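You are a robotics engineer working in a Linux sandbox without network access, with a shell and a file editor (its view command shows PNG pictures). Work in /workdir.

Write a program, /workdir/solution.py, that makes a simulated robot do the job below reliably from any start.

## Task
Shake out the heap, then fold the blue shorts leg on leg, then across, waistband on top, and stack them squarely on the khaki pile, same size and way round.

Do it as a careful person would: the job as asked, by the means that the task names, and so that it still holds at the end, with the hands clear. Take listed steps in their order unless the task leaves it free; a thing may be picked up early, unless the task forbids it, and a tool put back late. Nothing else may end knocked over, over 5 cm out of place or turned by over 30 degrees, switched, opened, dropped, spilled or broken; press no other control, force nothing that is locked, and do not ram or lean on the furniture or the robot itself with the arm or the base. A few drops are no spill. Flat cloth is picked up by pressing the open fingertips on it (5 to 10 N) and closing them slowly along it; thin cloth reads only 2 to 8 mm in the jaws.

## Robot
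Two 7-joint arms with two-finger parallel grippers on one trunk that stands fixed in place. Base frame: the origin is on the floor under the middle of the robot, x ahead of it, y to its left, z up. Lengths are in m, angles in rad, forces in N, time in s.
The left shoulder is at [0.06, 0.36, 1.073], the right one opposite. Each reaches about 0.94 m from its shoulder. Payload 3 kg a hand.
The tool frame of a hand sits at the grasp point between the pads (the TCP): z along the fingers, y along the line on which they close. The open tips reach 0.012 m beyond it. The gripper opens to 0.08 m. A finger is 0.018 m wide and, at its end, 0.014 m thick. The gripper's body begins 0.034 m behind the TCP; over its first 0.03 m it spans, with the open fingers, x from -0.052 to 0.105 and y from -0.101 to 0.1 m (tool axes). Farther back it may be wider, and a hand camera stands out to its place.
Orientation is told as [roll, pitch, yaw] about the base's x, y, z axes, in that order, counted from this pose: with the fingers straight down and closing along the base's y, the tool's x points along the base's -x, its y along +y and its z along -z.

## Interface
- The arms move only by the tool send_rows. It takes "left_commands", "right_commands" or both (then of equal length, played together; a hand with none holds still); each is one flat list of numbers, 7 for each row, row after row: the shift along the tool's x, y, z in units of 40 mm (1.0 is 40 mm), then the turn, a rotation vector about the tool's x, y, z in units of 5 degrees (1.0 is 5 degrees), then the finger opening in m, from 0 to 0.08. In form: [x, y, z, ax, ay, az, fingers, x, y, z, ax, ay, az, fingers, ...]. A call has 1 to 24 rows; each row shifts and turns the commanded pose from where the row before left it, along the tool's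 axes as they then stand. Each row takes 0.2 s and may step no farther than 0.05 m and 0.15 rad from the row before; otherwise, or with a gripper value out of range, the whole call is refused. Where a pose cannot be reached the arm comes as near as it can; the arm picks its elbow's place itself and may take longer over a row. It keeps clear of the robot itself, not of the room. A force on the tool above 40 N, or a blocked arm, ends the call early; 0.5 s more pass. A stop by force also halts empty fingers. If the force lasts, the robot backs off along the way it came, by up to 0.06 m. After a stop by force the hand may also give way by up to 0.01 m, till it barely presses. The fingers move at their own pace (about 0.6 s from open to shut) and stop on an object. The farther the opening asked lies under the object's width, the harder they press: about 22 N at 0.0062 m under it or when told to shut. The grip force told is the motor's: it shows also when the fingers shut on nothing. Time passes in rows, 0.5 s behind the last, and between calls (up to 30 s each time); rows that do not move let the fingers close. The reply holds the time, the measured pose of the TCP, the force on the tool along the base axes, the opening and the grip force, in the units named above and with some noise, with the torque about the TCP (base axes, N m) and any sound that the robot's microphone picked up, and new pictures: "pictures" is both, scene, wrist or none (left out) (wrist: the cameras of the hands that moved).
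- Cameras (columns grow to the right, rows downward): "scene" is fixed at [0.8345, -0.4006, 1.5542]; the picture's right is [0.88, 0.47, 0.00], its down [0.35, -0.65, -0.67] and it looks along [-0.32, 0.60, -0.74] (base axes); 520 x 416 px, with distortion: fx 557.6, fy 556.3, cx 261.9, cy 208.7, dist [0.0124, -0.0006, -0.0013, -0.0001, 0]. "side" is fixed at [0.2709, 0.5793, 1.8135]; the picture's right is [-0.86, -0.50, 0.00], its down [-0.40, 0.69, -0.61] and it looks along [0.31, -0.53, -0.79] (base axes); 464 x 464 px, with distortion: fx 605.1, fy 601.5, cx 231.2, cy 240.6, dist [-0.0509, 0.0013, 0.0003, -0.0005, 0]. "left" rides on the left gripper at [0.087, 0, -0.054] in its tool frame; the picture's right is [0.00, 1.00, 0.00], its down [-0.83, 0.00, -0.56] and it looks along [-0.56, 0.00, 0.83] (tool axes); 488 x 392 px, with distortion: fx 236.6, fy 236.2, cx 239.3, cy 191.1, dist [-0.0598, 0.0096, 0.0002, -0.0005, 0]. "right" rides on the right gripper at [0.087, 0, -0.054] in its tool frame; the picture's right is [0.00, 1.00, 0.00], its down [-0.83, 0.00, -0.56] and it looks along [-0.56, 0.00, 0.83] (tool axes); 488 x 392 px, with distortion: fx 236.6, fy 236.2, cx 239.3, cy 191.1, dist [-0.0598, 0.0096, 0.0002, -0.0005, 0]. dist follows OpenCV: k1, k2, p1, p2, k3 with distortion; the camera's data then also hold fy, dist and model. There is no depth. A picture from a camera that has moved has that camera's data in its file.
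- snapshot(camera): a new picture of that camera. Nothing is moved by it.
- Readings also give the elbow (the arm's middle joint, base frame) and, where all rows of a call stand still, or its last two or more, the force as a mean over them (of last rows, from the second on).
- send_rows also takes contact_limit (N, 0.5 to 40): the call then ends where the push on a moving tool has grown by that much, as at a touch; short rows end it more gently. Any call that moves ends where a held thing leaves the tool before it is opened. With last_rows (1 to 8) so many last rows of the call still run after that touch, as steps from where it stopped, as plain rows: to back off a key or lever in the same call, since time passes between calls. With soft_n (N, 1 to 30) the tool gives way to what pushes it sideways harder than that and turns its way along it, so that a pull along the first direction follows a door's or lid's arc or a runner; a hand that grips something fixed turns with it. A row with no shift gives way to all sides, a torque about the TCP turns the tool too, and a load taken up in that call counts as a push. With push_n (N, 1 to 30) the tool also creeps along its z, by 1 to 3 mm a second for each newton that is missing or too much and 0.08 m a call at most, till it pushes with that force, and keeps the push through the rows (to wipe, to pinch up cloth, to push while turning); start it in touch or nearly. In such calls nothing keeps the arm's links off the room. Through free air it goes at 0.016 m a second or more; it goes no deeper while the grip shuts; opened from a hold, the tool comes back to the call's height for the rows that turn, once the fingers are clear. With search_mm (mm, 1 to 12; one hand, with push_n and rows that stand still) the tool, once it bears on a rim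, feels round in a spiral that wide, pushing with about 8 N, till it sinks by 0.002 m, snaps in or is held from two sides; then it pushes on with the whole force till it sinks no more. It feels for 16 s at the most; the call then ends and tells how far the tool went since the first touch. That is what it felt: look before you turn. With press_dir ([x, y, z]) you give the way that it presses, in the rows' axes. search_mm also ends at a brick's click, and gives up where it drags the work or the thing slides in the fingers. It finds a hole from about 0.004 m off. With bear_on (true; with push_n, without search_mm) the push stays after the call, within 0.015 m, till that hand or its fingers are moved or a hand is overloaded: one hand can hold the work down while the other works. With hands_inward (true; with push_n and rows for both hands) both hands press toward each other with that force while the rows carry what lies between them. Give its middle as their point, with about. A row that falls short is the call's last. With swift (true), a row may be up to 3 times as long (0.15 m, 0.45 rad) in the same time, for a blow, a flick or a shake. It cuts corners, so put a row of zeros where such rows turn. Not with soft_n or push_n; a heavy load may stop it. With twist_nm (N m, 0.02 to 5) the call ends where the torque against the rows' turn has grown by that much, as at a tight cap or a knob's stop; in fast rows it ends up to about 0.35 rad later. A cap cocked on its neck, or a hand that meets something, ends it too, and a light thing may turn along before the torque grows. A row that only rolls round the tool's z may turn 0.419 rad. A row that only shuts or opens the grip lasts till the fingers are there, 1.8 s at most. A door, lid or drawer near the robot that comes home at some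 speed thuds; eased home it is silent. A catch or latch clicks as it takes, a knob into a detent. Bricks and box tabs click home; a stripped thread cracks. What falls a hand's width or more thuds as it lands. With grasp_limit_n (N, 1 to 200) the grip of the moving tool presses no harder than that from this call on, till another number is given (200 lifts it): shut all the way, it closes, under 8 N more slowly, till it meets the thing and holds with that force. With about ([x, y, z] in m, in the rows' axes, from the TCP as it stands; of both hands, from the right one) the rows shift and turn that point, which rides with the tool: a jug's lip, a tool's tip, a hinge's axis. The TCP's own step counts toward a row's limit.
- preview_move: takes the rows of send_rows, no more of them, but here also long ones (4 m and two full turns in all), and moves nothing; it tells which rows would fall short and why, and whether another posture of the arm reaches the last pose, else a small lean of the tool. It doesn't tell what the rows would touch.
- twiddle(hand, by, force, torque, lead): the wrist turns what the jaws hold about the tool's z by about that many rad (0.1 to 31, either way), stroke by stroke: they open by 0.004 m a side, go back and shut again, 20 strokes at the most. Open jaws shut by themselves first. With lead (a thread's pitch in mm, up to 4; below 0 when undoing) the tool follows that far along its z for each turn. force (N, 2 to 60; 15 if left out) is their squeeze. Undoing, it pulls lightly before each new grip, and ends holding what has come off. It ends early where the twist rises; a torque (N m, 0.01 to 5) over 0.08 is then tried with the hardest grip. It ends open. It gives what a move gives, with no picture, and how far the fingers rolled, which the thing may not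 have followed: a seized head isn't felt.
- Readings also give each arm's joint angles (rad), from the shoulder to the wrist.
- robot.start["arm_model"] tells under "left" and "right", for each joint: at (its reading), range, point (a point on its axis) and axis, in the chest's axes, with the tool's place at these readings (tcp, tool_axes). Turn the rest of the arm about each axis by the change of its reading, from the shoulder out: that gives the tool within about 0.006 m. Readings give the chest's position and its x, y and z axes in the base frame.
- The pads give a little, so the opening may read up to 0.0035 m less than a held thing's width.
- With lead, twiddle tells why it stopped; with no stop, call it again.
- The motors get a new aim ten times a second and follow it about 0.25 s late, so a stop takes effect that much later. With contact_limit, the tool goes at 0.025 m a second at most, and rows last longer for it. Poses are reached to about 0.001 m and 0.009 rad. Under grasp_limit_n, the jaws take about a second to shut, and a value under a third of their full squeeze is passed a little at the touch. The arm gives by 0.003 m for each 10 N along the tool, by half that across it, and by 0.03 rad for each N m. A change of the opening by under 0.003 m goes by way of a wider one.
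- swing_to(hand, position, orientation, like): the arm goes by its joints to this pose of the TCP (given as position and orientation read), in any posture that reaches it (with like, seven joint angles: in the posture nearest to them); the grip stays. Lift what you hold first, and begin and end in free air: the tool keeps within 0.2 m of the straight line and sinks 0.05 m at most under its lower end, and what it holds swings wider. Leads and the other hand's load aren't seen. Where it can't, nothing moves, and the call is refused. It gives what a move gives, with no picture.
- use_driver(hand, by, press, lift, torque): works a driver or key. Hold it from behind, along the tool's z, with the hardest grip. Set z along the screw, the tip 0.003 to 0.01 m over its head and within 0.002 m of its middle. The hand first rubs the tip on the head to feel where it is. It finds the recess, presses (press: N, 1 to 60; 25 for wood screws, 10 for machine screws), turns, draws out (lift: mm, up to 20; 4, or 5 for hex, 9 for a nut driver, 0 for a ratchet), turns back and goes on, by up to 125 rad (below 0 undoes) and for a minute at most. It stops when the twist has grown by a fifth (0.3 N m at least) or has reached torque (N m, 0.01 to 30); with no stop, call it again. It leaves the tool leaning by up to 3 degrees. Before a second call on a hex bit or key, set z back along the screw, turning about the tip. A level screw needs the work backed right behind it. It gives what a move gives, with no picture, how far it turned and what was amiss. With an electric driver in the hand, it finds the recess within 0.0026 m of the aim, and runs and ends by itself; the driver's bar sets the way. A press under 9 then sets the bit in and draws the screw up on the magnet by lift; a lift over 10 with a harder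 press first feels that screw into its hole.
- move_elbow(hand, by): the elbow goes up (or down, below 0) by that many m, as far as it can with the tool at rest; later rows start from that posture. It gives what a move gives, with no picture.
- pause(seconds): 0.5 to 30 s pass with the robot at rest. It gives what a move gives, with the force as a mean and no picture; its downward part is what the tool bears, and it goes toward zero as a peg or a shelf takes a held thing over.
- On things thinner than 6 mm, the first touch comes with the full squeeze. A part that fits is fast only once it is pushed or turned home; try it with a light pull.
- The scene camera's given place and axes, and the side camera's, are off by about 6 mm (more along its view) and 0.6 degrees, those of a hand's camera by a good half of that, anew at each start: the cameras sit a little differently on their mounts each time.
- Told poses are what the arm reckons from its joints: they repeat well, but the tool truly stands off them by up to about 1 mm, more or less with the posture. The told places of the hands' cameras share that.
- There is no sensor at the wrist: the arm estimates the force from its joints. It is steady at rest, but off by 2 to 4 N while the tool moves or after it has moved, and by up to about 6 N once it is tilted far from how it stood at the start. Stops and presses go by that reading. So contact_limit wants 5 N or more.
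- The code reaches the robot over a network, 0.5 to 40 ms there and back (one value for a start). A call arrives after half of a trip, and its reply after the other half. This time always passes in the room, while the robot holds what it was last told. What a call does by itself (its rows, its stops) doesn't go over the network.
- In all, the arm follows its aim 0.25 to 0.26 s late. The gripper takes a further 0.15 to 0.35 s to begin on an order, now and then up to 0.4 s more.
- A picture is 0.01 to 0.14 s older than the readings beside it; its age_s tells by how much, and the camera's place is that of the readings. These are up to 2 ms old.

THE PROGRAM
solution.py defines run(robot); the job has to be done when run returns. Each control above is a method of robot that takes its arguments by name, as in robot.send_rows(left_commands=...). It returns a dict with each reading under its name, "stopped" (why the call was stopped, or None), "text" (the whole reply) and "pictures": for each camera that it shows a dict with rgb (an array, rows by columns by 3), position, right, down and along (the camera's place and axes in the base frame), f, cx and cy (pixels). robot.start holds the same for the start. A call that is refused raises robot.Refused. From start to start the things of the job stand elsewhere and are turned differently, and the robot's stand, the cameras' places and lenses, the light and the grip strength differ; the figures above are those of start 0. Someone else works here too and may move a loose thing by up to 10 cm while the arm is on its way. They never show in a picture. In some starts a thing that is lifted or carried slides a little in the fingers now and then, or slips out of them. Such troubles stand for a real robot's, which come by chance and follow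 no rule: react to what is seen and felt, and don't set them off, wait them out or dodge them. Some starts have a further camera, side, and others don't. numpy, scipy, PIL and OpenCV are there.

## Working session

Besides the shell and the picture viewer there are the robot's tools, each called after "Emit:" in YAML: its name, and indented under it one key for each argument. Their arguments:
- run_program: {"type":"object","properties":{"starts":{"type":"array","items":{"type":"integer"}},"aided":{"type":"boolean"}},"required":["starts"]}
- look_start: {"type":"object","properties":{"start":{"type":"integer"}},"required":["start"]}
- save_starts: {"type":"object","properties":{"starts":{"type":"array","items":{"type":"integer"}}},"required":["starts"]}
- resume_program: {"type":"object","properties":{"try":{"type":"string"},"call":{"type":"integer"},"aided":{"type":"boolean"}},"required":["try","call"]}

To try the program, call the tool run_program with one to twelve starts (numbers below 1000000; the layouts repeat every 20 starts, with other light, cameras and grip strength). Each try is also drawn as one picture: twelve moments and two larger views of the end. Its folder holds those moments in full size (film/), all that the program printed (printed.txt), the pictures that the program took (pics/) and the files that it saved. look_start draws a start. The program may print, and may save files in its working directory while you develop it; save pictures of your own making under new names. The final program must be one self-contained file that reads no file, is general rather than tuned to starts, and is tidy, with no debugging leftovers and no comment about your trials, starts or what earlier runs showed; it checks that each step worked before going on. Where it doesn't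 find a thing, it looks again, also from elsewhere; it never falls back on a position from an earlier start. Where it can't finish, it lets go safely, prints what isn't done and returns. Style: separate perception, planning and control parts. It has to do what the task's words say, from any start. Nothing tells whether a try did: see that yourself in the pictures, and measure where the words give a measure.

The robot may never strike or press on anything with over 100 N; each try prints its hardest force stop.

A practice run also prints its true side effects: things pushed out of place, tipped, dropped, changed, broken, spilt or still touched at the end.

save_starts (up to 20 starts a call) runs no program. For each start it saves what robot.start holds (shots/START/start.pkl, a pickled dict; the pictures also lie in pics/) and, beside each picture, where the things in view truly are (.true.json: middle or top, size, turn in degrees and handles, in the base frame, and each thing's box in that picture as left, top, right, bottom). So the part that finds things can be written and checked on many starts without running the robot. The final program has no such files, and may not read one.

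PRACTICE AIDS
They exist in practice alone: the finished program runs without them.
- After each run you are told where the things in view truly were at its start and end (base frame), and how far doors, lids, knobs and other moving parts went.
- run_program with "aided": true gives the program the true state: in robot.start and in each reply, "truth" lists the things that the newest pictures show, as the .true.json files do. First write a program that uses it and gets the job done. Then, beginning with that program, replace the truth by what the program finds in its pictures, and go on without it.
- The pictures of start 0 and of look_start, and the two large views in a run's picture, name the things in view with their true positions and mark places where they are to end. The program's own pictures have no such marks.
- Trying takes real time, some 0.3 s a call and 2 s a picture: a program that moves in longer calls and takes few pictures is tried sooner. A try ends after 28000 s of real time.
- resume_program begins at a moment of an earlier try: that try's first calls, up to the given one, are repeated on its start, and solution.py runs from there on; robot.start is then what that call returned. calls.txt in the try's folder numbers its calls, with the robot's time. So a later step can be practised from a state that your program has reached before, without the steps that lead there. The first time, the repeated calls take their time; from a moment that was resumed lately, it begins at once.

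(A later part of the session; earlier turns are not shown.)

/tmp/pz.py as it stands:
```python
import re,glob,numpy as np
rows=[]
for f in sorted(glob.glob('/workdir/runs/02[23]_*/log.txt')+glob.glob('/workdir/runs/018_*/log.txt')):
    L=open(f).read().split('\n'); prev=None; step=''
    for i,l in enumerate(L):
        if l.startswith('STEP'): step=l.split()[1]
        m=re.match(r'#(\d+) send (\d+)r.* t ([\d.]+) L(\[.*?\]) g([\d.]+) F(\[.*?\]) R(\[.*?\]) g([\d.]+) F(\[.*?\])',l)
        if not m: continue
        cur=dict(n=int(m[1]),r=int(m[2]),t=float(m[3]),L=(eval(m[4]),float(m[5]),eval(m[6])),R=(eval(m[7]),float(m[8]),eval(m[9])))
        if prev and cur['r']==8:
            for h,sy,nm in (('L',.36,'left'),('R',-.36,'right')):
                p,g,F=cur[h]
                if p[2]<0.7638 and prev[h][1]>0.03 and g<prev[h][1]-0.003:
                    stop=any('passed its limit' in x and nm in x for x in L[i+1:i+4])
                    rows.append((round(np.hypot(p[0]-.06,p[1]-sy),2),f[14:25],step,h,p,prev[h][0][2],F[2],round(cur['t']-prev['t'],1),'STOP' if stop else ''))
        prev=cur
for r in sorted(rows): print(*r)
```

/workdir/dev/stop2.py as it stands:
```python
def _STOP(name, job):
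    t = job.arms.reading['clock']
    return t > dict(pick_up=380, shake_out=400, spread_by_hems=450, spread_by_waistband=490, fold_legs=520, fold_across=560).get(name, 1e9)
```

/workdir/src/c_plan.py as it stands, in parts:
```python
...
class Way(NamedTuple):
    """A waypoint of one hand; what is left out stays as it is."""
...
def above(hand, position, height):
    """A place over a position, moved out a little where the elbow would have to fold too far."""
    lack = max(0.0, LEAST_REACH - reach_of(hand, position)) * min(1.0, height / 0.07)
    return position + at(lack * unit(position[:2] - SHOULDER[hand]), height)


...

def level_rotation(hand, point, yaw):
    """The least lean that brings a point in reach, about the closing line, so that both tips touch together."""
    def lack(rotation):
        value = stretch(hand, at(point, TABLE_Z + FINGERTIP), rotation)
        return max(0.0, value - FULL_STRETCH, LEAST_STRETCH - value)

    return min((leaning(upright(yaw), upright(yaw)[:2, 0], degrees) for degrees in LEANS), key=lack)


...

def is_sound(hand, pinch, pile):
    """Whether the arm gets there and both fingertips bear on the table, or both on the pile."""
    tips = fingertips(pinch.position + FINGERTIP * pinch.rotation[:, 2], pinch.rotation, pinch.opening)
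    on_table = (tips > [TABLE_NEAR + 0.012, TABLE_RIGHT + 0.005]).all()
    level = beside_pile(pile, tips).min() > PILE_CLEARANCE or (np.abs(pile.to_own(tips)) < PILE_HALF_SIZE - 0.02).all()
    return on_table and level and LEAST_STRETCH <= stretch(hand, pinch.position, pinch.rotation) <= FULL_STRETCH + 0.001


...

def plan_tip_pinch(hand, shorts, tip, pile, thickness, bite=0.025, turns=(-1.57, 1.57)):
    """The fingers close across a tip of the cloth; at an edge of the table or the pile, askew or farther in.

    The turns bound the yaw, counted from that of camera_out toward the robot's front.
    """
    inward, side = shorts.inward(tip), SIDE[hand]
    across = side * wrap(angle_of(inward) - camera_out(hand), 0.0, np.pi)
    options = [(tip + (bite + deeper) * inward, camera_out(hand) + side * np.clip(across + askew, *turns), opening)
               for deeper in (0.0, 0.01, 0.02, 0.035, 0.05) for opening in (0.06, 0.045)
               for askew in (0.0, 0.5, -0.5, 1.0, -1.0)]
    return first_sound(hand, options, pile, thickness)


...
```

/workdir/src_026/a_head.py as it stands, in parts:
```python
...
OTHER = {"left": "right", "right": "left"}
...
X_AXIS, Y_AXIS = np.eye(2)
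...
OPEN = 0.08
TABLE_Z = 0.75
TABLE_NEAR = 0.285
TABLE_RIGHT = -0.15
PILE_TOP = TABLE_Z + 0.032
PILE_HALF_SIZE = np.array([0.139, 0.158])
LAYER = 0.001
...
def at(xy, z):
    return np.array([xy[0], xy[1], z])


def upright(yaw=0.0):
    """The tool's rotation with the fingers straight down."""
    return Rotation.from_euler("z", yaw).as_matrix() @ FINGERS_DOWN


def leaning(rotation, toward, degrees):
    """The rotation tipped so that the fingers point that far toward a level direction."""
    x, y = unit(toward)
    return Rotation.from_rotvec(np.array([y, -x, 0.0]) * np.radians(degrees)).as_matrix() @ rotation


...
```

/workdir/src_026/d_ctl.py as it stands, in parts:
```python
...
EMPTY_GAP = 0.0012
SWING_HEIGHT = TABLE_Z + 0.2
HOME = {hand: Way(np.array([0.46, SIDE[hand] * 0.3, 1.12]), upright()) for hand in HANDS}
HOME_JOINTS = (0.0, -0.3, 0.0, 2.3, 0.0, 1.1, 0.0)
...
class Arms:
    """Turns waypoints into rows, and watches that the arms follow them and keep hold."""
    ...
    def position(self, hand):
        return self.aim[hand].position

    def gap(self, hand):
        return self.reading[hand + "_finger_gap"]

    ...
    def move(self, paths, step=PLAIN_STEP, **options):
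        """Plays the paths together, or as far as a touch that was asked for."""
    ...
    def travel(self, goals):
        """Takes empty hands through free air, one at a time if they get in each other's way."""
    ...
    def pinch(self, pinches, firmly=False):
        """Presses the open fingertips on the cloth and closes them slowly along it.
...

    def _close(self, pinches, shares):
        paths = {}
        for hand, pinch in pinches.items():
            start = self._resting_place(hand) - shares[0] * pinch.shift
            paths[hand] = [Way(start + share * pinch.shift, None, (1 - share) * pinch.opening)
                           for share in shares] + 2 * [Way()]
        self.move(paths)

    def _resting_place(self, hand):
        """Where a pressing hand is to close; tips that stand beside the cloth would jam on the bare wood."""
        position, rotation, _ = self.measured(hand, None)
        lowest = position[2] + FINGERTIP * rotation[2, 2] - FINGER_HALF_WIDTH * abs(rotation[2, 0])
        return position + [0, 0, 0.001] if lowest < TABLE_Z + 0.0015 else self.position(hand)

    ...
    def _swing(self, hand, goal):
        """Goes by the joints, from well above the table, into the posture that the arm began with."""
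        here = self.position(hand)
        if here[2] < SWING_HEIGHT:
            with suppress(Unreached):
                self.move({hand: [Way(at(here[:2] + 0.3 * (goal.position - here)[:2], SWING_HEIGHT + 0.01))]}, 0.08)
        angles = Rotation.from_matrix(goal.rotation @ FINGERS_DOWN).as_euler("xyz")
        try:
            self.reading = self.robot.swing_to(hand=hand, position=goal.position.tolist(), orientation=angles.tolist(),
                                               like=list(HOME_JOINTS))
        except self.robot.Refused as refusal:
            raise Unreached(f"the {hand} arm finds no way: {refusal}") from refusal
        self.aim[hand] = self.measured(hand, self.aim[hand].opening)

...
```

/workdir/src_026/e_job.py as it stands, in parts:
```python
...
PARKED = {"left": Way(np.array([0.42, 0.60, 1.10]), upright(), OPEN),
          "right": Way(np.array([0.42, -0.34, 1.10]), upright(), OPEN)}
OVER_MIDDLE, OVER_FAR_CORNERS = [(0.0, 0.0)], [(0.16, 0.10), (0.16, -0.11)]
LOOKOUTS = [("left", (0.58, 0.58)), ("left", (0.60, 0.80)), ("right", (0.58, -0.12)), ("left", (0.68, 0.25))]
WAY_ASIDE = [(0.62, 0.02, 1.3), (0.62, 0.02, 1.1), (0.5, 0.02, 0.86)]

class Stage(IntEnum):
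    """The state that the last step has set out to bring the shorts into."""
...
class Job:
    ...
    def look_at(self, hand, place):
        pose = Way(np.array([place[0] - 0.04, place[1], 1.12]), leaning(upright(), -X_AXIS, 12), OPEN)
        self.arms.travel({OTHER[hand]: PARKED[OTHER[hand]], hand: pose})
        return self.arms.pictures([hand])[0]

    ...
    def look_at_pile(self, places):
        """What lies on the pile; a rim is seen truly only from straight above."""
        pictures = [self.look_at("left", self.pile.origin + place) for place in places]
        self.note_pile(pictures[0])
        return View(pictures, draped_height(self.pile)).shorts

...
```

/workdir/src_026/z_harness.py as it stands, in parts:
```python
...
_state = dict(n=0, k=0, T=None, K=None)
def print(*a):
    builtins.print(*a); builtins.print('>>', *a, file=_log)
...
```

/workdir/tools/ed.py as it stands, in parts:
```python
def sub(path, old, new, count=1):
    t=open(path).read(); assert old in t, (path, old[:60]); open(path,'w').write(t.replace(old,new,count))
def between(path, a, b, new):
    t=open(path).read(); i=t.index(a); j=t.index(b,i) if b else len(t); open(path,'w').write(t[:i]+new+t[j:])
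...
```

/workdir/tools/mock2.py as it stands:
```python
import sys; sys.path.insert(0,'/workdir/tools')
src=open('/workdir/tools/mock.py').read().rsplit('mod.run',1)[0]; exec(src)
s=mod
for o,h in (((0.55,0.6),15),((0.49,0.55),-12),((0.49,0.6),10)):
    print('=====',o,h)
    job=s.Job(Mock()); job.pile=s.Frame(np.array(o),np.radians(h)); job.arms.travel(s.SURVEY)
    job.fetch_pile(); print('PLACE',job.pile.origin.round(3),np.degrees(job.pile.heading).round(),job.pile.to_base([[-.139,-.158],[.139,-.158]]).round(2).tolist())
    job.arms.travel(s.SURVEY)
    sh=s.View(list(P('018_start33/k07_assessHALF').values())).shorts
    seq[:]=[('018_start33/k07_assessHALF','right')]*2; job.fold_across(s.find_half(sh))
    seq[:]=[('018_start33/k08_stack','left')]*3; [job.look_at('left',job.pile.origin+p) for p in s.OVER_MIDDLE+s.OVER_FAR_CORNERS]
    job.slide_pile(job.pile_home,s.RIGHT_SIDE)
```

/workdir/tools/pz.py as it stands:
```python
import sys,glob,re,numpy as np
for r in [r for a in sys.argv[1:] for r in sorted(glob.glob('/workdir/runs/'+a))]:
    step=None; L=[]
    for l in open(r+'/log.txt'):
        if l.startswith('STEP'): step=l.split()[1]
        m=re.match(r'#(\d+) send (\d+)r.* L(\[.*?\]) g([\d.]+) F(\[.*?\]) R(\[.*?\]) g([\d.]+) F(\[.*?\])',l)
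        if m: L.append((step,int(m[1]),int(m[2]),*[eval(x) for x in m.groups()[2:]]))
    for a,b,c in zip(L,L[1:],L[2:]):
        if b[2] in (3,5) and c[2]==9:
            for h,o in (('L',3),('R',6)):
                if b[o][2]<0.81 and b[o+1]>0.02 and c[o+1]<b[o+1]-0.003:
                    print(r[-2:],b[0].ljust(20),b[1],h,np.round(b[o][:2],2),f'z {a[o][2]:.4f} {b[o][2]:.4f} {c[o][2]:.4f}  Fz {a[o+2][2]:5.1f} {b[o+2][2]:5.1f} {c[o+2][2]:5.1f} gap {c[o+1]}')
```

```bash
cd /workdir; cat tools/ed.py tools/mk.sh; grep -h -B3 "swin" runs/025_start8[0-2]/log.txt | grep "#\|STEP" | cut -c1-150; grep -h "Far, left" runs/026_*/printed.txt
```

```text
def sub(path, old, new, count=1):
    t=open(path).read(); assert old in t, (path, old[:60]); open(path,'w').write(t.replace(old,new,count))
def between(path, a, b, new):
    t=open(path).read(); i=t.index(a); j=t.index(b,i) if b else len(t); open(path,'w').write(t[:i]+new+t[j:])
A,B,C,D,E=[f'/workdir/src/{n}.py' for n in('a_head','b_see','c_plan','d_ctl','e_job')]
#!/bin/bash
# mk.sh [pure | python lines appended after the harness]
cd /workdir/src; cat a_head.py b_see.py c_plan.py d_ctl.py e_job.py > ../solution.py
if [ "$1" != pure ]; then cat z_harness.py >> ../solution.py; for l in "$@"; do echo "$l" >> ../solution.py; done; fi
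python -m py_compile ../solution.py && wc -l ../solution.py
STEP assess after call 52 t 136.5
#53 send 2r real 2 t 137.4 L[0.6794, 0.3066, 0.9616] g0.0798 F[-0.6, 1.0, -1.6] R[0.7728, -0.029, 0.8827] g0.08 F[-0.5, -0.7, 1.2]
#54 swin 0r real 4 t 141.4 L[0.4601, 0.2998, 1.1202] g0.0798 F[0.7, -0.5, 1.0] R[0.7727, -0.0288, 0.8838] g0.08 F[1.0, 0.6, -0.8]
STEP assess after call 63 t 161.4
#64 send 2r real 2 t 162.8 L[0.7074, -0.0717, 0.8849] g0.08 F[0.3, -1.1, -0.8] R[0.3739, -0.193, 0.9583] g0.08 F[0.7, 0.2, -2.0]
#65 swin 0r real 4 t 167.2 L[0.7066, -0.0728, 0.8851] g0.08 F[0.2, 0.0, -0.4] R[0.4598, -0.3002, 1.1209] g0.08 F[0.2, -1.5, -0.7]
STEP assess after call 56 t 155.4
#57 send 2r real 1 t 157.1 L[0.8032, 0.421, 0.88] g0.0799 F[-1.1, -0.6, 0.6] R[0.6999, -0.1788, 0.957] g0.0799 F[-0.5, 0.2, 0.0]
#58 swin 0r real 4 t 161.2 L[0.8032, 0.4209, 0.8801] g0.0799 F[0.1, 1.3, 0.4] R[0.4605, -0.2995, 1.1203] g0.0799 F[-0.5, 0.5, 0.4]
STEP assess after call 70 t 198.3
#71 send 2r real 7 t 200.0 L[0.677, 0.3027, 0.9607] g0.0797 F[-0.9, -1.5, 0.1] R[0.7719, -0.0238, 0.8823] g0.0797 F[0.4, -0.3, -0.7]
#72 swin 0r real 5 t 204.0 L[0.4602, 0.3008, 1.1202] g0.0797 F[0.2, -0.1, 0.1] R[0.7717, -0.0236, 0.8825] g0.0797 F[-0.9, 0.4, -0.3]
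STEP assess after call 81 t 225.3
#82 send 2r real 1 t 226.3 L[0.7019, -0.0688, 0.8876] g0.0797 F[0.9, -0.6, 0.1] R[0.3692, -0.2009, 0.9598] g0.0794 F[-0.5, 1.8, 0.7]
#83 swin 0r real 5 t 231.5 L[0.702, -0.0687, 0.8874] g0.0797 F[0.5, -0.6, -0.6] R[0.4598, -0.3004, 1.1201] g0.0794 F[-0.4, 0.5, -0.6]
STEP fold_legs after call 55 t 154.6
#56 swin 0r real 5 t 159.4 L[0.4602, 0.3002, 1.1207] g0.08 F[0.6, -1.0, 0.5] R[0.4409, -0.0204, 1.1701] g0.08 F[0.7, 0.4, -1.0]
STEP assess after call 62 t 176.0
#63 send 2r real 2 t 177.4 L[0.7122, -0.0719, 0.8851] g0.08 F[0.1, -0.6, 0.3] R[0.381, -0.2093, 0.9587] g0.08 F[-1.0, 1.1, -0.4]
#64 swin 0r real 5 t 182.6 L[0.7123, -0.0727, 0.885] g0.08 F[0.0, -0.8, 0.7] R[0.4602, -0.2998, 1.1195] g0.08 F[0.1, 0.3, 0.9]
Far, left, near and right edge beyond the pile's, in mm: [-3.  3. -0. -6.]
Far, left, near and right edge beyond the pile's, in mm: [ 2. -3.  5. -9.]
Far, left, near and right edge beyond the pile's, in mm: [-6. -7.  6. -3.]
Far, left, near and right edge beyond the pile's, in mm: [-10.  13.   3. -10.]
Far, left, near and right edge beyond the pile's, in mm: [-2. -4. -1.  4.]
Far, left, near and right edge beyond the pile's, in mm: [-4. -1. -1. -3.]
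Far, left, near and right edge beyond the pile's, in mm: [-7. -4.  3. -3.]
Far, left, near and right edge beyond the pile's, in mm: [ 4.  6.  5. -1.]
Far, left, near and right edge beyond the pile's, in mm: [ 6. -1.  1. -4.]
Far, left, near and right edge beyond the pile's, in mm: [ -5.  -2.   5. -13.]
Far, left, near and right edge beyond the pile's, in mm: [-3. -5.  5. 11.]
Far, left, near and right edge beyond the pile's, in mm: [10. -3.  6. -0.]
```

```bash
cd /workdir; cp -r src src_026b 2>/dev/null; python - <<'E'
import sys; sys.path.insert(0,'tools')
from ed import *
sub(A,'''TABLE_RIGHT = -0.15
''','''TABLE_RIGHT = -0.15
SHELF_FRONT = 0.725
''')
sub(D,'''SWING_HEIGHT = TABLE_Z + 0.2
''','''SWING_HEIGHT, SWING_REACH = TABLE_Z + 0.2, SHELF_FRONT - 0.15
''')
between(D,'''        """Goes by the joints, from well above''','''        angles = Rotation.from_matrix(goal.rotation''','''        """Goes by the joints, from well clear of the table and the shelf, into the posture that the arm began with."""
        here = self.position(hand)
        if here[2] < SWING_HEIGHT or here[0] > SWING_REACH + 0.01:
            x, y, _ = here + 0.3 * (goal.position - here)
            with suppress(Unreached):
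                self.move({hand: [Way(at((min(x, SWING_REACH), y), max(here[2], SWING_HEIGHT + 0.01)))]}, 0.08)
''')
between(D,'''    def _close(self, pinches, shares):''','''    def _resting_place''','''    def _close(self, pinches, shares):
        """Tips that jam on the way are eased off and close the rest of it a little higher."""
        paths = {hand: plan_closing(pinch, self._resting_place(hand), shares) for hand, pinch in pinches.items()}
        try:
            self.move(paths)
        except Unreached as stop:
            self.move({hand: [way._replace(position=way.position + [0, 0, 0.002 * (hand in str(stop))])
                              for way in path if way.opening < self.gap(hand) + 0.01]
                       for hand, path in paths.items()})

''')
sub(C,'''def is_sound(hand, pinch, pile):''','''def plan_closing(pinch, place, shares):
    """Closes the fingers step by step, through the given shares of their way, and waits for them."""
    return [Way(place + (share - shares[0]) * pinch.shift, None, (1 - share) * pinch.opening)
            for share in np.pad(shares, (0, 2), "edge")]


def is_sound(hand, pinch, pile):''')
sub(C,'''def plan_tip_pinch(''','''def plan_tip_pinch(''')
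sub(C,'''def level_rotation(''','''def plan_look(place):
    """The pose that shows a place from above; at this height the wrist has to stay short of the wall shelf."""
    x = min(place[0] - 0.04, SHELF_FRONT - 0.14)
    return Way(np.array([x, place[1], 1.12]), leaning(upright(), -X_AXIS, 12), OPEN)


def level_rotation(''')
sub(E,'''        pose = Way(np.array([place[0] - 0.04, place[1], 1.12]), leaning(upright(), -X_AXIS, 12), OPEN)
        self.arms.travel({OTHER[hand]: PARKED[OTHER[hand]], hand: pose})''','''        self.arms.travel({OTHER[hand]: PARKED[OTHER[hand]], hand: plan_look(place)})''')
sub(E,'[(0.62, 0.02, 1.3), (0.62, 0.02, 1.1),','[(0.6, 0.02, 1.3), (0.6, 0.02, 1.1),')
sub(E,'("left", (0.68, 0.25))]','("left", (0.62, 0.25))]')
sub(E,'OVER_FAR_CORNERS = [(0.0, 0.0)], [(0.16, 0.10), (0.16, -0.11)]','OVER_FAR_CORNERS = [(0.0, 0.0)], [(0.16, 0.10), (0.16, -0.11)]')
sub(E,'''a rim is seen truly only from straight above."""''','''a rim is seen the more truly, the nearer the camera is to it."""''')
E
cat >> src/z_harness.py <<'E'
def _shelf(way):
    R, p = way.rotation, way.position
    P = [(p - s * R[:, 2], 0.047) for s in np.linspace(0.1, 0.28, 7)] + [(p - s * R[:, 2] + y * R[:, 1], 0.025) for s in (0.05, 0.1) for y in (-0.08, 0.08)] + [(p + R @ [0.087, 0, -0.054], 0.03)]
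    return min(np.linalg.norm(np.maximum([0.728 - q[0], -0.17 - q[1], 1.358 - q[2]], 0)) - r for q, r in P)
_send0 = Arms._send
def _send1(self, poses, options):
    c = min((_shelf(w), h, tuple(w.position.round(3))) for h, ws in poses.items() for w in ws)
    if c[0] < 0.06: builtins.print(f'SHELF {c[0]:.3f} {c[1]} {np.array(c[2])}', _state.get('step'), file=_log)
    return _send0(self, poses, options)
Arms._send = _send1
E
cat > dev/r92.py <<'E'
def _RESUME(job):
    job.stage = Stage.LAID; job.lays = ['tips']
def _STOP(name, job):
    return name in ('fold_legs',) or job.arms.reading['clock'] > 150
E
tools/mk.sh "$(cat dev/r92.py)"; python tools/mock2.py | grep -E "==|!!|PLACE|Error"; sed -n 1,30p runs/026_start92/calls.txt | tail -12
```

```text
1324 ../solution.py
===== (0.55, 0.6) 15
PLACE [0.553 0.4  ] -13.0 [[0.38, 0.28], [0.65, 0.21]]
===== (0.49, 0.55) -12
PLACE [0.468 0.453] -14.0 [[0.29, 0.33], [0.56, 0.27]]
===== (0.49, 0.6) 10
PLACE [0.485 0.445] -14.0 [[0.31, 0.33], [0.58, 0.26]]
19 46.1 s send_rows
20 46.1 s snapshot
21 48.6 s send_rows
22 49.8 s send_rows
23 59.1 s send_rows
24 61.7 s send_rows
25 64.7 s send_rows
26 71.0 s send_rows
27 71.9 s send_rows
28 74.7 s send_rows
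29 77.4 s send_rows
30 77.4 s snapshot
```

Emit:
resume_program:
  try: "026_start92"
  call: 28
  aided: true

```text
start 92: the program crashed; ended at 156 s after 30 calls; force stops 1, the hardest at 40 N; side effects: none; picture: runs/027_start92/film.png
truly, at the start (base frame, m): blue work shorts middle [0.553, 0.124, 0.781], its own corners (two of the hem, then the upper outer ends) [[0.506, 0.144, 0.752], [0.521, 0.015, 0.751], [0.637, 0.006, 0.755], [0.652, 0.162, 0.752]], the middle of its top edge [0.58, 0.049, 0.752], 19% lying open
truly, at the end (base frame, m): blue work shorts middle [0.563, 0.144, 0.754], its own corners (two of the hem, then the upper outer ends) [[0.329, 0.439, 0.764], [0.332, -0.168, 0.756], [0.774, -0.046, 0.767], [0.784, 0.323, 0.771]], the middle of its top edge [0.798, 0.145, 0.752], 93% lying open
step spread_by_hems 77
step spread_by_waistband 116
step fold_legs 156
Giving up: dev stop.
step return_pile 156
Traceback (most recent call last):
  File "solution.py", line 1309, in run
    _run(_Spy(robot))
    ~~~~^^^^^^^^^^^^^
  File "solution.py", line 1252, in run
    job.finish()
    ~~~~~~~~~~^^
  File "solution.py", line 1244, in finish
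    self.return_pile()
    ~~~~~~~~~~~~~~~~^^
  File "solution.py", line 1297, in g
    if _STOP(name, self): raise Lost('dev stop')
                          ^^^^^^^^^^^^^^^^^^^^^^
<run_path>.Lost: dev stop
```

```bash
cd /workdir; grep -v "^   q\|   T " runs/027_start92/log.txt | cut -c1-200; python tools/pz.py '027_*'; python tools/pz.py '025_*' | awk '$4=="R"' | awk '{ if ($9<0.7645) print }' | head -30
```

```text
STEP assess after call 0 t 74.7
#1 send 7r real 2 t 76.9 L[0.4394, 0.3286, 1.168] g0.0798 F[-0.3, -0.4, 0.1] R[0.44, -0.0193, 1.1703] g0.08 F[-0.5, 0.9, 0.8]
KEEP 1 assessLAID after call 3
STEP spread_by_hems after call 3 t 76.9
#4 send 10r real 13 t 80.7 L[0.3846, 0.3617, 0.7656] g0.0598 F[0.3, -1.9, 2.6] R[0.7955, -0.1329, 0.7686] g0.06 F[-0.6, -1.4, -2.9]
#5 send 3r real 8 t 81.8 L[0.3846, 0.3617, 0.7651] g0.0598 F[-0.1, -2.0, 4.4] R[0.7961, -0.1321, 0.7628] g0.0601 F[-0.3, -0.2, 5.1]
#6 send 9r real 47 t 89.4 L[0.3851, 0.362, 0.7652] g0.0184 F[-0.8, -1.9, 3.2] R[0.7962, -0.1323, 0.7628] g0.0199 F[0.0, 0.6, -1.9]
    | stopped in row 5 (right hand): the force on the tool passed its limit at 40 N (the readings are from after the stop); the commanded pose is now the measured one
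#7 send 5r real 52 t 96.3 L[0.3848, 0.3617, 0.7651] g0.0043 F[-0.3, -2.9, 7.2] R[0.797, -0.1317, 0.7662] g0.0027 F[0.9, 0.4, -2.5]
#8 send 2r real 10 t 97.3 L[0.3952, 0.3627, 0.8827] g0.0042 F[0.8, -1.8, -1.0] R[0.7964, -0.1319, 0.884] g0.0027 F[-0.1, -0.2, -3.7]
SHELF 0.044 right [ 0.689 -0.132  0.996] spreadbyhems
#9 send 7r real 16 t 99.3 L[0.4202, 0.4002, 1.2691] g0.0042 F[-0.4, -2.5, -0.8] R[0.4187, -0.1312, 1.2676] g0.0027 F[0.3, 1.1, -2.9]
#10 send 9r real 32 t 102.9 L[0.421, 0.4086, 1.2701] g0.0042 F[1.2, -3.3, -0.3] R[0.4195, -0.1418, 1.2693] g0.0027 F[-0.1, 1.2, -3.5]
#11 send 24r real 44 t 109.0 L[0.7365, 0.4213, 0.8182] g0.0043 F[0.6, -2.1, 0.0] R[0.7369, -0.1281, 0.818] g0.0027 F[-0.5, -0.2, -1.5]
#12 send 2r real 7 t 110.0 L[0.79, 0.4218, 0.775] g0.0044 F[0.1, -2.3, 0.5] R[0.7905, -0.1272, 0.7756] g0.0027 F[-2.5, -0.6, -0.5]
#13 send 5r real 9 t 112.6 L[0.8016, 0.4216, 0.8834] g0.0799 F[-0.4, -2.1, 0.5] R[0.8019, -0.1279, 0.8841] g0.0798 F[0.1, -0.2, -1.9]
STEP assess after call 13 t 112.6
#14 send 7r real 2 t 115.9 L[0.4394, 0.3293, 1.1703] g0.0799 F[0.2, -2.4, -0.8] R[0.4398, -0.0209, 1.1693] g0.0798 F[0.5, -0.1, -2.7]
KEEP 2 assessLAID after call 16
STEP spread_by_waistband after call 16 t 115.9
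#17 send 9r real 4 t 119.4 L[0.3736, 0.3334, 0.7661] g0.05 F[0.5, -1.5, 0.8] R[0.3567, -0.0045, 0.7661] g0.0497 F[-0.5, -0.3, 1.6]
#18 send 3r real 4 t 120.6 L[0.3737, 0.3333, 0.7649] g0.0498 F[-0.7, -0.5, 5.0] R[0.3566, -0.0045, 0.7653] g0.0497 F[-0.2, -1.5, 5.3]
#19 send 9r real 38 t 130.0 L[0.3733, 0.3328, 0.7652] g0.004 F[-0.9, -4.7, 6.0] R[0.3565, -0.0032, 0.7657] g0.0044 F[-2.0, 1.9, 4.1]
#20 send 2r real 15 t 132.7 L[0.3946, 0.3323, 0.8826] g0.0039 F[0.9, -2.8, -1.2] R[0.3561, -0.005, 0.8821] g0.0042 F[-0.1, 0.0, -3.2]
#21 send 5r real 12 t 134.4 L[0.4228, 0.288, 1.269] g0.0039 F[-0.7, -1.8, -0.9] R[0.422, -0.0173, 1.2696] g0.0042 F[-1.1, 0.9, -1.5]
#22 send 1r real 9 t 135.7 L[0.4227, 0.3079, 1.2692] g0.0039 F[0.5, -4.8, -2.5] R[0.4221, -0.0366, 1.2694] g0.0042 F[0.9, 3.9, -1.2]
SHELF 0.043 left [0.58  0.304 1.31 ] spreadbywaistband
#23 send 16r real 41 t 141.2 L[0.4227, 0.3031, 1.2681] g0.0039 F[-0.3, -1.8, -0.9] R[0.4242, -0.0343, 1.2671] g0.0043 F[1.4, -0.5, -3.6]
#24 send 19r real 59 t 146.2 L[0.7596, 0.3086, 0.7723] g0.004 F[-2.2, -3.1, 2.2] R[0.7595, -0.0295, 0.7736] g0.0044 F[-1.7, 0.9, -0.3]
#25 send 5r real 17 t 149.1 L[0.7716, 0.3081, 0.8811] g0.0795 F[1.8, -2.3, 1.0] R[0.7722, -0.0293, 0.8803] g0.0796 F[-1.2, -0.1, -1.8]
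STEP assess after call 25 t 149.1
#26 send 3r real 3 t 150.3 L[0.5755, 0.3069, 0.9588] g0.0795 F[0.5, -2.9, -1.3] R[0.7722, -0.0298, 0.8796] g0.0796 F[-0.5, 1.6, -2.2]
#27 swin 0r real 5 t 153.7 L[0.4604, 0.3001, 1.1204] g0.0795 F[0.3, -1.9, 1.8] R[0.7723, -0.0298, 0.8803] g0.0796 F[-0.4, -0.9, -1.8]
#28 send 7r real 3 t 155.8 L[0.44, 0.3301, 1.1692] g0.0795 F[-0.5, -0.9, 0.4] R[0.442, -0.0193, 1.1688] g0.0796 F[0.6, 1.1, -1.2]
KEEP 3 assessFLAT after call 30
STEP fold_legs after call 30 t 155.8
>> Giving up: dev stop.
STEP return_pile after call 30 t 155.8
92 spread_by_hems       5 L [0.38 0.36] z 0.7656 0.7651 0.7652  Fz   2.6   4.4   3.2 gap 0.0184
92 spread_by_hems       5 R [ 0.8  -0.13] z 0.7686 0.7628 0.7628  Fz  -2.9   5.1  -1.9 gap 0.0199
92 spread_by_waistband  18 L [0.37 0.33] z 0.7661 0.7649 0.7652  Fz   0.8   5.0   6.0 gap 0.004
92 spread_by_waistband  18 R [ 0.36 -0.  ] z 0.7661 0.7653 0.7657  Fz   1.6   5.3   4.1 gap 0.0044
81 shake_out            30 R [0.43 0.08] z 0.7678 0.7635 0.7641  Fz   0.4   5.1   1.6 gap 0.0062
84 pick_up              131 R [0.69 0.07] z 0.7641 0.7635 0.7636  Fz   1.8   5.6   7.0 gap 0.004
85 pick_up              122 R [0.68 0.06] z 0.7658 0.7643 0.7656  Fz   1.6   5.1   7.3 gap 0.0086
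```

```bash
cd /workdir; python - <<'E'
import sys; sys.path.insert(0,'tools')
from ed import *
sub(D,'return position + [0, 0, 0.001] if lowest','return position + [0, 0, 0.002] if lowest')
sub(D,'0.002 * (hand in str(stop))','0.0015 * (hand in str(stop))')
E
tools/mk.sh "$(cat dev/stop2.py)"; rm -rf src_026b; cp -r src src_028
```

```text
1323 ../solution.py
```

Emit:
run_program:
  starts: [78,86,87,83,90,92,91,89,102,103,104,105]
  aided: true

```text
start 78: the program ran to its end; ended at 258 s after 102 calls; force stops 0; side effects: none; picture: runs/028_start78/film.png
truly, at the start (base frame, m): blue work shorts middle [0.553, 0.124, 0.781], its own corners (two of the hem, then the upper outer ends) [[0.506, 0.144, 0.752], [0.521, 0.015, 0.751], [0.637, 0.006, 0.755], [0.652, 0.162, 0.752]], the middle of its top edge [0.58, 0.049, 0.752], 19% lying open
truly, at the end (base frame, m): blue work shorts middle [0.539, 0.605, 0.793], its own corners (two of the hem, then the upper outer ends) [[0.6, 0.481, 0.784], [0.656, 0.439, 0.776], [0.691, 0.599, 0.802], [0.68, 0.605, 0.803]], the middle of its top edge [0.641, 0.778, 0.796], 32% lying open; folded khaki shorts middle [0.553, 0.588, 0.774], turned -76.0 degrees; folded khaki shorts middle [0.546, 0.593, 0.758], turned -79.0 degrees
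step pick_up 2
step shake_out 18
step spread_by_hems 86
step spread_by_waistband 120
step fold_legs 162
step fetch_pile 189
step fold_across 204
step check_stack 234
Far, left, near and right edge beyond the pile's, in mm: [-2.  5. -2.  7.]
step return_pile 242
step return_pile 256
Done: the shorts lie folded on the khaki pile.

start 86: the program ran to its end; ended at 544 s after 215 calls; force stops 0; side effects: none; picture: runs/028_start86/film.png
truly, at the start (base frame, m): blue work shorts middle [0.557, 0.116, 0.781], its own corners (two of the hem, then the upper outer ends) [[0.603, 0.096, 0.752], [0.589, 0.225, 0.751], [0.473, 0.234, 0.755], [0.458, 0.078, 0.752]], the middle of its top edge [0.53, 0.191, 0.751], 19% lying open
truly, at the end (base frame, m): blue work shorts middle [0.528, 0.586, 0.793], its own corners (two of the hem, then the upper outer ends) [[0.6, 0.454, 0.784], [0.613, 0.423, 0.79], [0.691, 0.566, 0.801], [0.671, 0.574, 0.811]], the middle of its top edge [0.653, 0.743, 0.798], 31% lying open; folded khaki shorts middle [0.549, 0.566, 0.774], turned -80.0 degrees; folded khaki shorts middle [0.543, 0.566, 0.758], turned -83.0 degrees
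step pick_up 2
step shake_out 13
step spread_by_waistband 80
step spread_by_waistband 113
Setback: the right hand holds no cloth.
step shake_out 133
Setback: the right arm fell short of its path.
step shake_out 159
Setback: the right arm fell short of its path.
step pick_up 182
step shake_out 193
step spread_by_waistband 260
step spread_by_waistband 302
step spread_by_hems 342
step spread_by_waistband 382
step spread_by_waistband 414
step fold_legs 452
step fetch_pile 478
step fold_across 496
step check_stack 524
Far, left, near and right edge beyond the pile's, in mm: [-1. -6.  2.  3.]
step return_pile 529
step return_pile 542
Done: the shorts lie folded on the khaki pile.

start 87: the program ran to its end; ended at 216 s after 92 calls; force stops 0; side effects: none; picture: runs/028_start87/film.png
truly, at the start (base frame, m): blue work shorts middle [0.557, 0.116, 0.781], its own corners (two of the hem, then the upper outer ends) [[0.603, 0.096, 0.752], [0.589, 0.225, 0.751], [0.473, 0.235, 0.755], [0.457, 0.079, 0.752]], the middle of its top edge [0.53, 0.192, 0.751], 19% lying open
truly, at the end (base frame, m): blue work shorts middle [0.517, 0.569, 0.792], its own corners (two of the hem, then the upper outer ends) [[0.604, 0.406, 0.795], [0.574, 0.43, 0.784], [0.672, 0.557, 0.815], [0.673, 0.539, 0.803]], the middle of its top edge [0.648, 0.716, 0.785], 31% lying open; folded khaki shorts middle [0.536, 0.55, 0.774], turned -86.0 degrees; folded khaki shorts middle [0.529, 0.549, 0.758], turned -89.0 degrees
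step pick_up 2
step shake_out 21
step spread_by_waistband 84
step fold_legs 122
step fetch_pile 153
step fold_across 168
step check_stack 196
Far, left, near and right edge beyond the pile's, in mm: [-2.  4.  9. -4.]
step return_pile 202
step return_pile 215
Done: the shorts lie folded on the khaki pile.

start 83: the program ran to its end; ended at 466 s after 176 calls; force stops 0; side effects: none; picture: runs/028_start83/film.png
truly, at the start (base frame, m): blue work shorts middle [0.557, 0.116, 0.781], its own corners (two of the hem, then the upper outer ends) [[0.603, 0.096, 0.752], [0.589, 0.225, 0.751], [0.473, 0.235, 0.755], [0.457, 0.079, 0.752]], the middle of its top edge [0.53, 0.192, 0.751], 19% lying open
truly, at the end (base frame, m): blue work shorts middle [0.59, 0.049, 0.776], its own corners (two of the hem, then the upper outer ends) [[0.645, -0.003, 0.763], [0.582, 0.042, 0.751], [0.496, 0.032, 0.76], [0.43, 0.044, 0.751]], the middle of its top edge [0.489, 0.085, 0.752], 23% lying open; folded khaki shorts middle [0.525, 0.595, 0.774], turned -88.0 degrees; folded khaki shorts middle [0.518, 0.593, 0.758], turned -90.0 degrees
step pick_up 2
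step shake_out 12
step pick_up 76
step shake_out 86
step spread_by_hems 152
step spread_by_waistband 180
step pick_up 219
step shake_out 230
step spread_by_waistband 272
step pick_up 311
step shake_out 328
step spread_by_hems 365
step spread_by_waistband 408
step spread_by_waistband 436
Setback: the left hand holds no cloth.
step shake_out 456
Giving up: dev stop.
step return_pile 464
Not done: the shorts do not lie neatly folded on the khaki pile.

start 90: the program ran to its end; ended at 275 s after 103 calls; force stops 0; side effects: none; picture: runs/028_start90/film.png
truly, at the start (base frame, m): blue work shorts middle [0.553, 0.125, 0.781], its own corners (two of the hem, then the upper outer ends) [[0.506, 0.145, 0.752], [0.521, 0.015, 0.751], [0.637, 0.006, 0.755], [0.652, 0.162, 0.752]], the middle of its top edge [0.58, 0.049, 0.752], 19% lying open; folded khaki shorts middle [0.54, 0.583, 0.774], turned -75.0 degrees
truly, at the end (base frame, m): blue work shorts middle [0.508, 0.602, 0.793], its own corners (two of the hem, then the upper outer ends) [[0.586, 0.462, 0.783], [0.623, 0.457, 0.791], [0.661, 0.598, 0.799], [0.66, 0.597, 0.803]], the middle of its top edge [0.619, 0.771, 0.801], 30% lying open; folded khaki shorts middle [0.543, 0.579, 0.774], turned -77.0 degrees; folded khaki shorts middle [0.538, 0.58, 0.758], turned -80.0 degrees
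step pick_up 2
step shake_out 19
step spread_by_hems 93
step spread_by_waistband 132
step fold_legs 176
step fetch_pile 203
step fold_across 218
step check_stack 251
Far, left, near and right edge beyond the pile's, in mm: [-13.   7.   9. -15.]
step return_pile 258
step return_pile 273
Done: the shorts lie folded on the khaki pile.

start 92: the program ran to its end; ended at 247 s after 105 calls; force stops 0; side effects: none; picture: runs/028_start92/film.png
truly, at the start (base frame, m): blue work shorts middle [0.553, 0.124, 0.781], its own corners (two of the hem, then the upper outer ends) [[0.506, 0.144, 0.752], [0.521, 0.015, 0.751], [0.637, 0.006, 0.755], [0.652, 0.162, 0.752]], the middle of its top edge [0.58, 0.049, 0.752], 19% lying open
truly, at the end (base frame, m): blue work shorts middle [0.519, 0.601, 0.792], its own corners (two of the hem, then the upper outer ends) [[0.546, 0.463, 0.783], [0.605, 0.426, 0.782], [0.669, 0.571, 0.803], [0.655, 0.557, 0.799]], the middle of its top edge [0.662, 0.734, 0.811], 31% lying open; folded khaki shorts middle [0.531, 0.576, 0.774], turned -90.0 degrees; folded khaki shorts middle [0.523, 0.574, 0.758], turned -93.0 degrees
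step pick_up 2
step shake_out 13
step spread_by_hems 70
step spread_by_waistband 112
step fold_legs 147
step fetch_pile 179
step fold_across 193
step check_stack 226
Far, left, near and right edge beyond the pile's, in mm: [ -2.   7.   3. -12.]
step return_pile 233
step return_pile 245
Done: the shorts lie folded on the khaki pile.

start 91: the program ran to its end; ended at 248 s after 103 calls; force stops 0; side effects: none; picture: runs/028_start91/film.png
truly, at the start (base frame, m): blue work shorts middle [0.553, 0.125, 0.781], its own corners (two of the hem, then the upper outer ends) [[0.506, 0.145, 0.752], [0.521, 0.015, 0.751], [0.637, 0.006, 0.755], [0.652, 0.162, 0.752]], the middle of its top edge [0.58, 0.049, 0.752], 19% lying open
truly, at the end (base frame, m): blue work shorts middle [0.535, 0.562, 0.793], its own corners (two of the hem, then the upper outer ends) [[0.609, 0.397, 0.786], [0.63, 0.401, 0.791], [0.657, 0.535, 0.8], [0.681, 0.527, 0.799]], the middle of its top edge [0.668, 0.708, 0.806], 30% lying open; folded khaki shorts middle [0.551, 0.542, 0.774], turned -83.0 degrees; folded khaki shorts middle [0.545, 0.542, 0.758], turned -86.0 degrees
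step pick_up 2
step shake_out 15
step spread_by_waistband 110
step fold_legs 149
step fetch_pile 176
step fold_across 194
step check_stack 228
Far, left, near and right edge beyond the pile's, in mm: [ 2. -5. -0. -2.]
step return_pile 234
step return_pile 246
Done: the shorts lie folded on the khaki pile.

start 89: the program ran to its end; ended at 458 s after 172 calls; force stops 0; side effects: none; picture: runs/028_start89/film.png
truly, at the start (base frame, m): blue work shorts middle [0.557, 0.116, 0.781], its own corners (two of the hem, then the upper outer ends) [[0.603, 0.096, 0.752], [0.589, 0.225, 0.751], [0.473, 0.235, 0.755], [0.457, 0.079, 0.752]], the middle of its top edge [0.53, 0.192, 0.751], 19% lying open
truly, at the end (base frame, m): blue work shorts middle [0.492, 0.575, 0.793], its own corners (two of the hem, then the upper outer ends) [[0.546, 0.395, 0.792], [0.516, 0.418, 0.783], [0.618, 0.517, 0.817], [0.625, 0.515, 0.805]], the middle of its top edge [0.654, 0.687, 0.788], 30% lying open; folded khaki shorts middle [0.51, 0.552, 0.774], turned -97.0 degrees; folded khaki shorts middle [0.504, 0.557, 0.758], turned -100.0 degrees
step pick_up 2
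step shake_out 17
step spread_by_hems 88
step spread_by_waistband 124
step pick_up 166
step shake_out 182
step spread_by_waistband 220
step pick_up 220
step shake_out 234
step spread_by_waistband 320
step fold_legs 365
step fetch_pile 393
step fold_across 407
step check_stack 436
Far, left, near and right edge beyond the pile's, in mm: [-12.  -4.  10.  -4.]
step return_pile 443
step return_pile 456
Done: the shorts lie folded on the khaki pile.

start 102: the program ran to its end; ended at 512 s after 224 calls; force stops 0; side effects: none; picture: runs/028_start102/film.png
truly, at the start (base frame, m): blue work shorts middle [0.557, 0.116, 0.781], its own corners (two of the hem, then the upper outer ends) [[0.603, 0.096, 0.752], [0.589, 0.225, 0.751], [0.473, 0.235, 0.755], [0.457, 0.079, 0.752]], the middle of its top edge [0.53, 0.192, 0.751], 19% lying open
truly, at the end (base frame, m): blue work shorts middle [0.567, 0.021, 0.788], its own corners (two of the hem, then the upper outer ends) [[0.616, 0.05, 0.751], [0.537, -0.039, 0.758], [0.556, -0.063, 0.806], [0.658, 0.114, 0.753]], the middle of its top edge [0.676, -0.063, 0.76], 21% lying open; folded khaki shorts middle [0.508, 0.606, 0.774], turned -90.0 degrees; folded khaki shorts middle [0.5, 0.602, 0.758], turned -93.0 degrees
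step pick_up 2
step shake_out 14
step spread_by_waistband 68
step fold_legs 103
step fetch_pile 134
step fold_across 150
step check_stack 176
Far, left, near and right edge beyond the pile's, in mm: [  5.  15.  -6. -12.]
The pack does not match the pile.
step move_aside 185
step return_pile 216
step pick_up 233
step shake_out 245
step spread_by_waistband 303
step spread_by_waistband 337
step fold_legs 380
step fetch_pile 407
step fold_across 426
step check_stack 455
Far, left, near and right edge beyond the pile's, in mm: [ 13.  19.  -6. -12.]
The pack does not match the pile.
step move_aside 464
step return_pile 493
step pick_up 510
Giving up: dev stop.
step return_pile 510
Not done: the shorts do not lie neatly folded on the khaki pile.

start 103: the program ran to its end; ended at 257 s after 104 calls; force stops 0; side effects: none; picture: runs/028_start103/film.png
truly, at the start (base frame, m): blue work shorts middle [0.557, 0.116, 0.781], its own corners (two of the hem, then the upper outer ends) [[0.603, 0.096, 0.752], [0.589, 0.225, 0.751], [0.473, 0.234, 0.755], [0.458, 0.078, 0.752]], the middle of its top edge [0.53, 0.191, 0.751], 19% lying open
truly, at the end (base frame, m): blue work shorts middle [0.517, 0.614, 0.794], its own corners (two of the hem, then the upper outer ends) [[0.607, 0.445, 0.783], [0.563, 0.497, 0.783], [0.647, 0.554, 0.804], [0.663, 0.563, 0.796]], the middle of its top edge [0.656, 0.732, 0.796], 30% lying open; folded khaki shorts middle [0.527, 0.591, 0.774], turned -88.0 degrees; folded khaki shorts middle [0.519, 0.589, 0.758], turned -91.0 degrees
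step pick_up 2
step shake_out 16
step spread_by_hems 87
step spread_by_waistband 124
step fold_legs 159
step fetch_pile 187
step fold_across 202
step check_stack 235
Far, left, near and right edge beyond the pile's, in mm: [-5. -4. -0. -9.]
step return_pile 241
step return_pile 255
Done: the shorts lie folded on the khaki pile.

start 104: the program ran to its end; ended at 310 s after 116 calls; force stops 0; side effects: none; picture: runs/028_start104/film.png
truly, at the start (base frame, m): blue work shorts middle [0.557, 0.116, 0.781], its own corners (two of the hem, then the upper outer ends) [[0.603, 0.096, 0.752], [0.589, 0.225, 0.751], [0.473, 0.235, 0.755], [0.457, 0.079, 0.752]], the middle of its top edge [0.53, 0.192, 0.751], 19% lying open
truly, at the end (base frame, m): blue work shorts middle [0.5, 0.561, 0.792], its own corners (two of the hem, then the upper outer ends) [[0.572, 0.387, 0.795], [0.557, 0.422, 0.784], [0.64, 0.514, 0.817], [0.651, 0.512, 0.795]], the middle of its top edge [0.649, 0.691, 0.789], 31% lying open; folded khaki shorts middle [0.515, 0.543, 0.774], turned -90.0 degrees; folded khaki shorts middle [0.506, 0.538, 0.758], turned -92.0 degrees
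step pick_up 2
step shake_out 17
step spread_by_hems 91
step spread_by_waistband 129
step spread_by_waistband 176
step fold_legs 212
step fetch_pile 246
step fold_across 259
step check_stack 288
Far, left, near and right edge beyond the pile's, in mm: [-6. -6.  2. -6.]
step return_pile 295
step return_pile 309
Done: the shorts lie folded on the khaki pile.

start 105: the program ran to its end; ended at 258 s after 102 calls; force stops 0; side effects: none; picture: runs/028_start105/film.png
truly, at the start (base frame, m): blue work shorts middle [0.557, 0.116, 0.781], its own corners (two of the hem, then the upper outer ends) [[0.603, 0.096, 0.752], [0.589, 0.225, 0.751], [0.473, 0.234, 0.755], [0.458, 0.078, 0.752]], the middle of its top edge [0.53, 0.191, 0.751], 19% lying open
truly, at the end (base frame, m): blue work shorts middle [0.503, 0.559, 0.792], its own corners (two of the hem, then the upper outer ends) [[0.58, 0.384, 0.8], [0.555, 0.395, 0.788], [0.646, 0.516, 0.808], [0.661, 0.539, 0.791]], the middle of its top edge [0.637, 0.703, 0.795], 30% lying open; folded khaki shorts middle [0.52, 0.54, 0.774], turned -90.0 degrees; folded khaki shorts middle [0.511, 0.537, 0.758], turned -93.0 degrees
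step pick_up 2
step shake_out 18
step spread_by_waistband 84
step spread_by_waistband 121
step fold_legs 165
step fetch_pile 198
step fold_across 211
step check_stack 236
Far, left, near and right edge beyond the pile's, in mm: [ 0.  5.  2. -3.]
step return_pile 243
step return_pile 256
Done: the shorts lie folded on the khaki pile.
```

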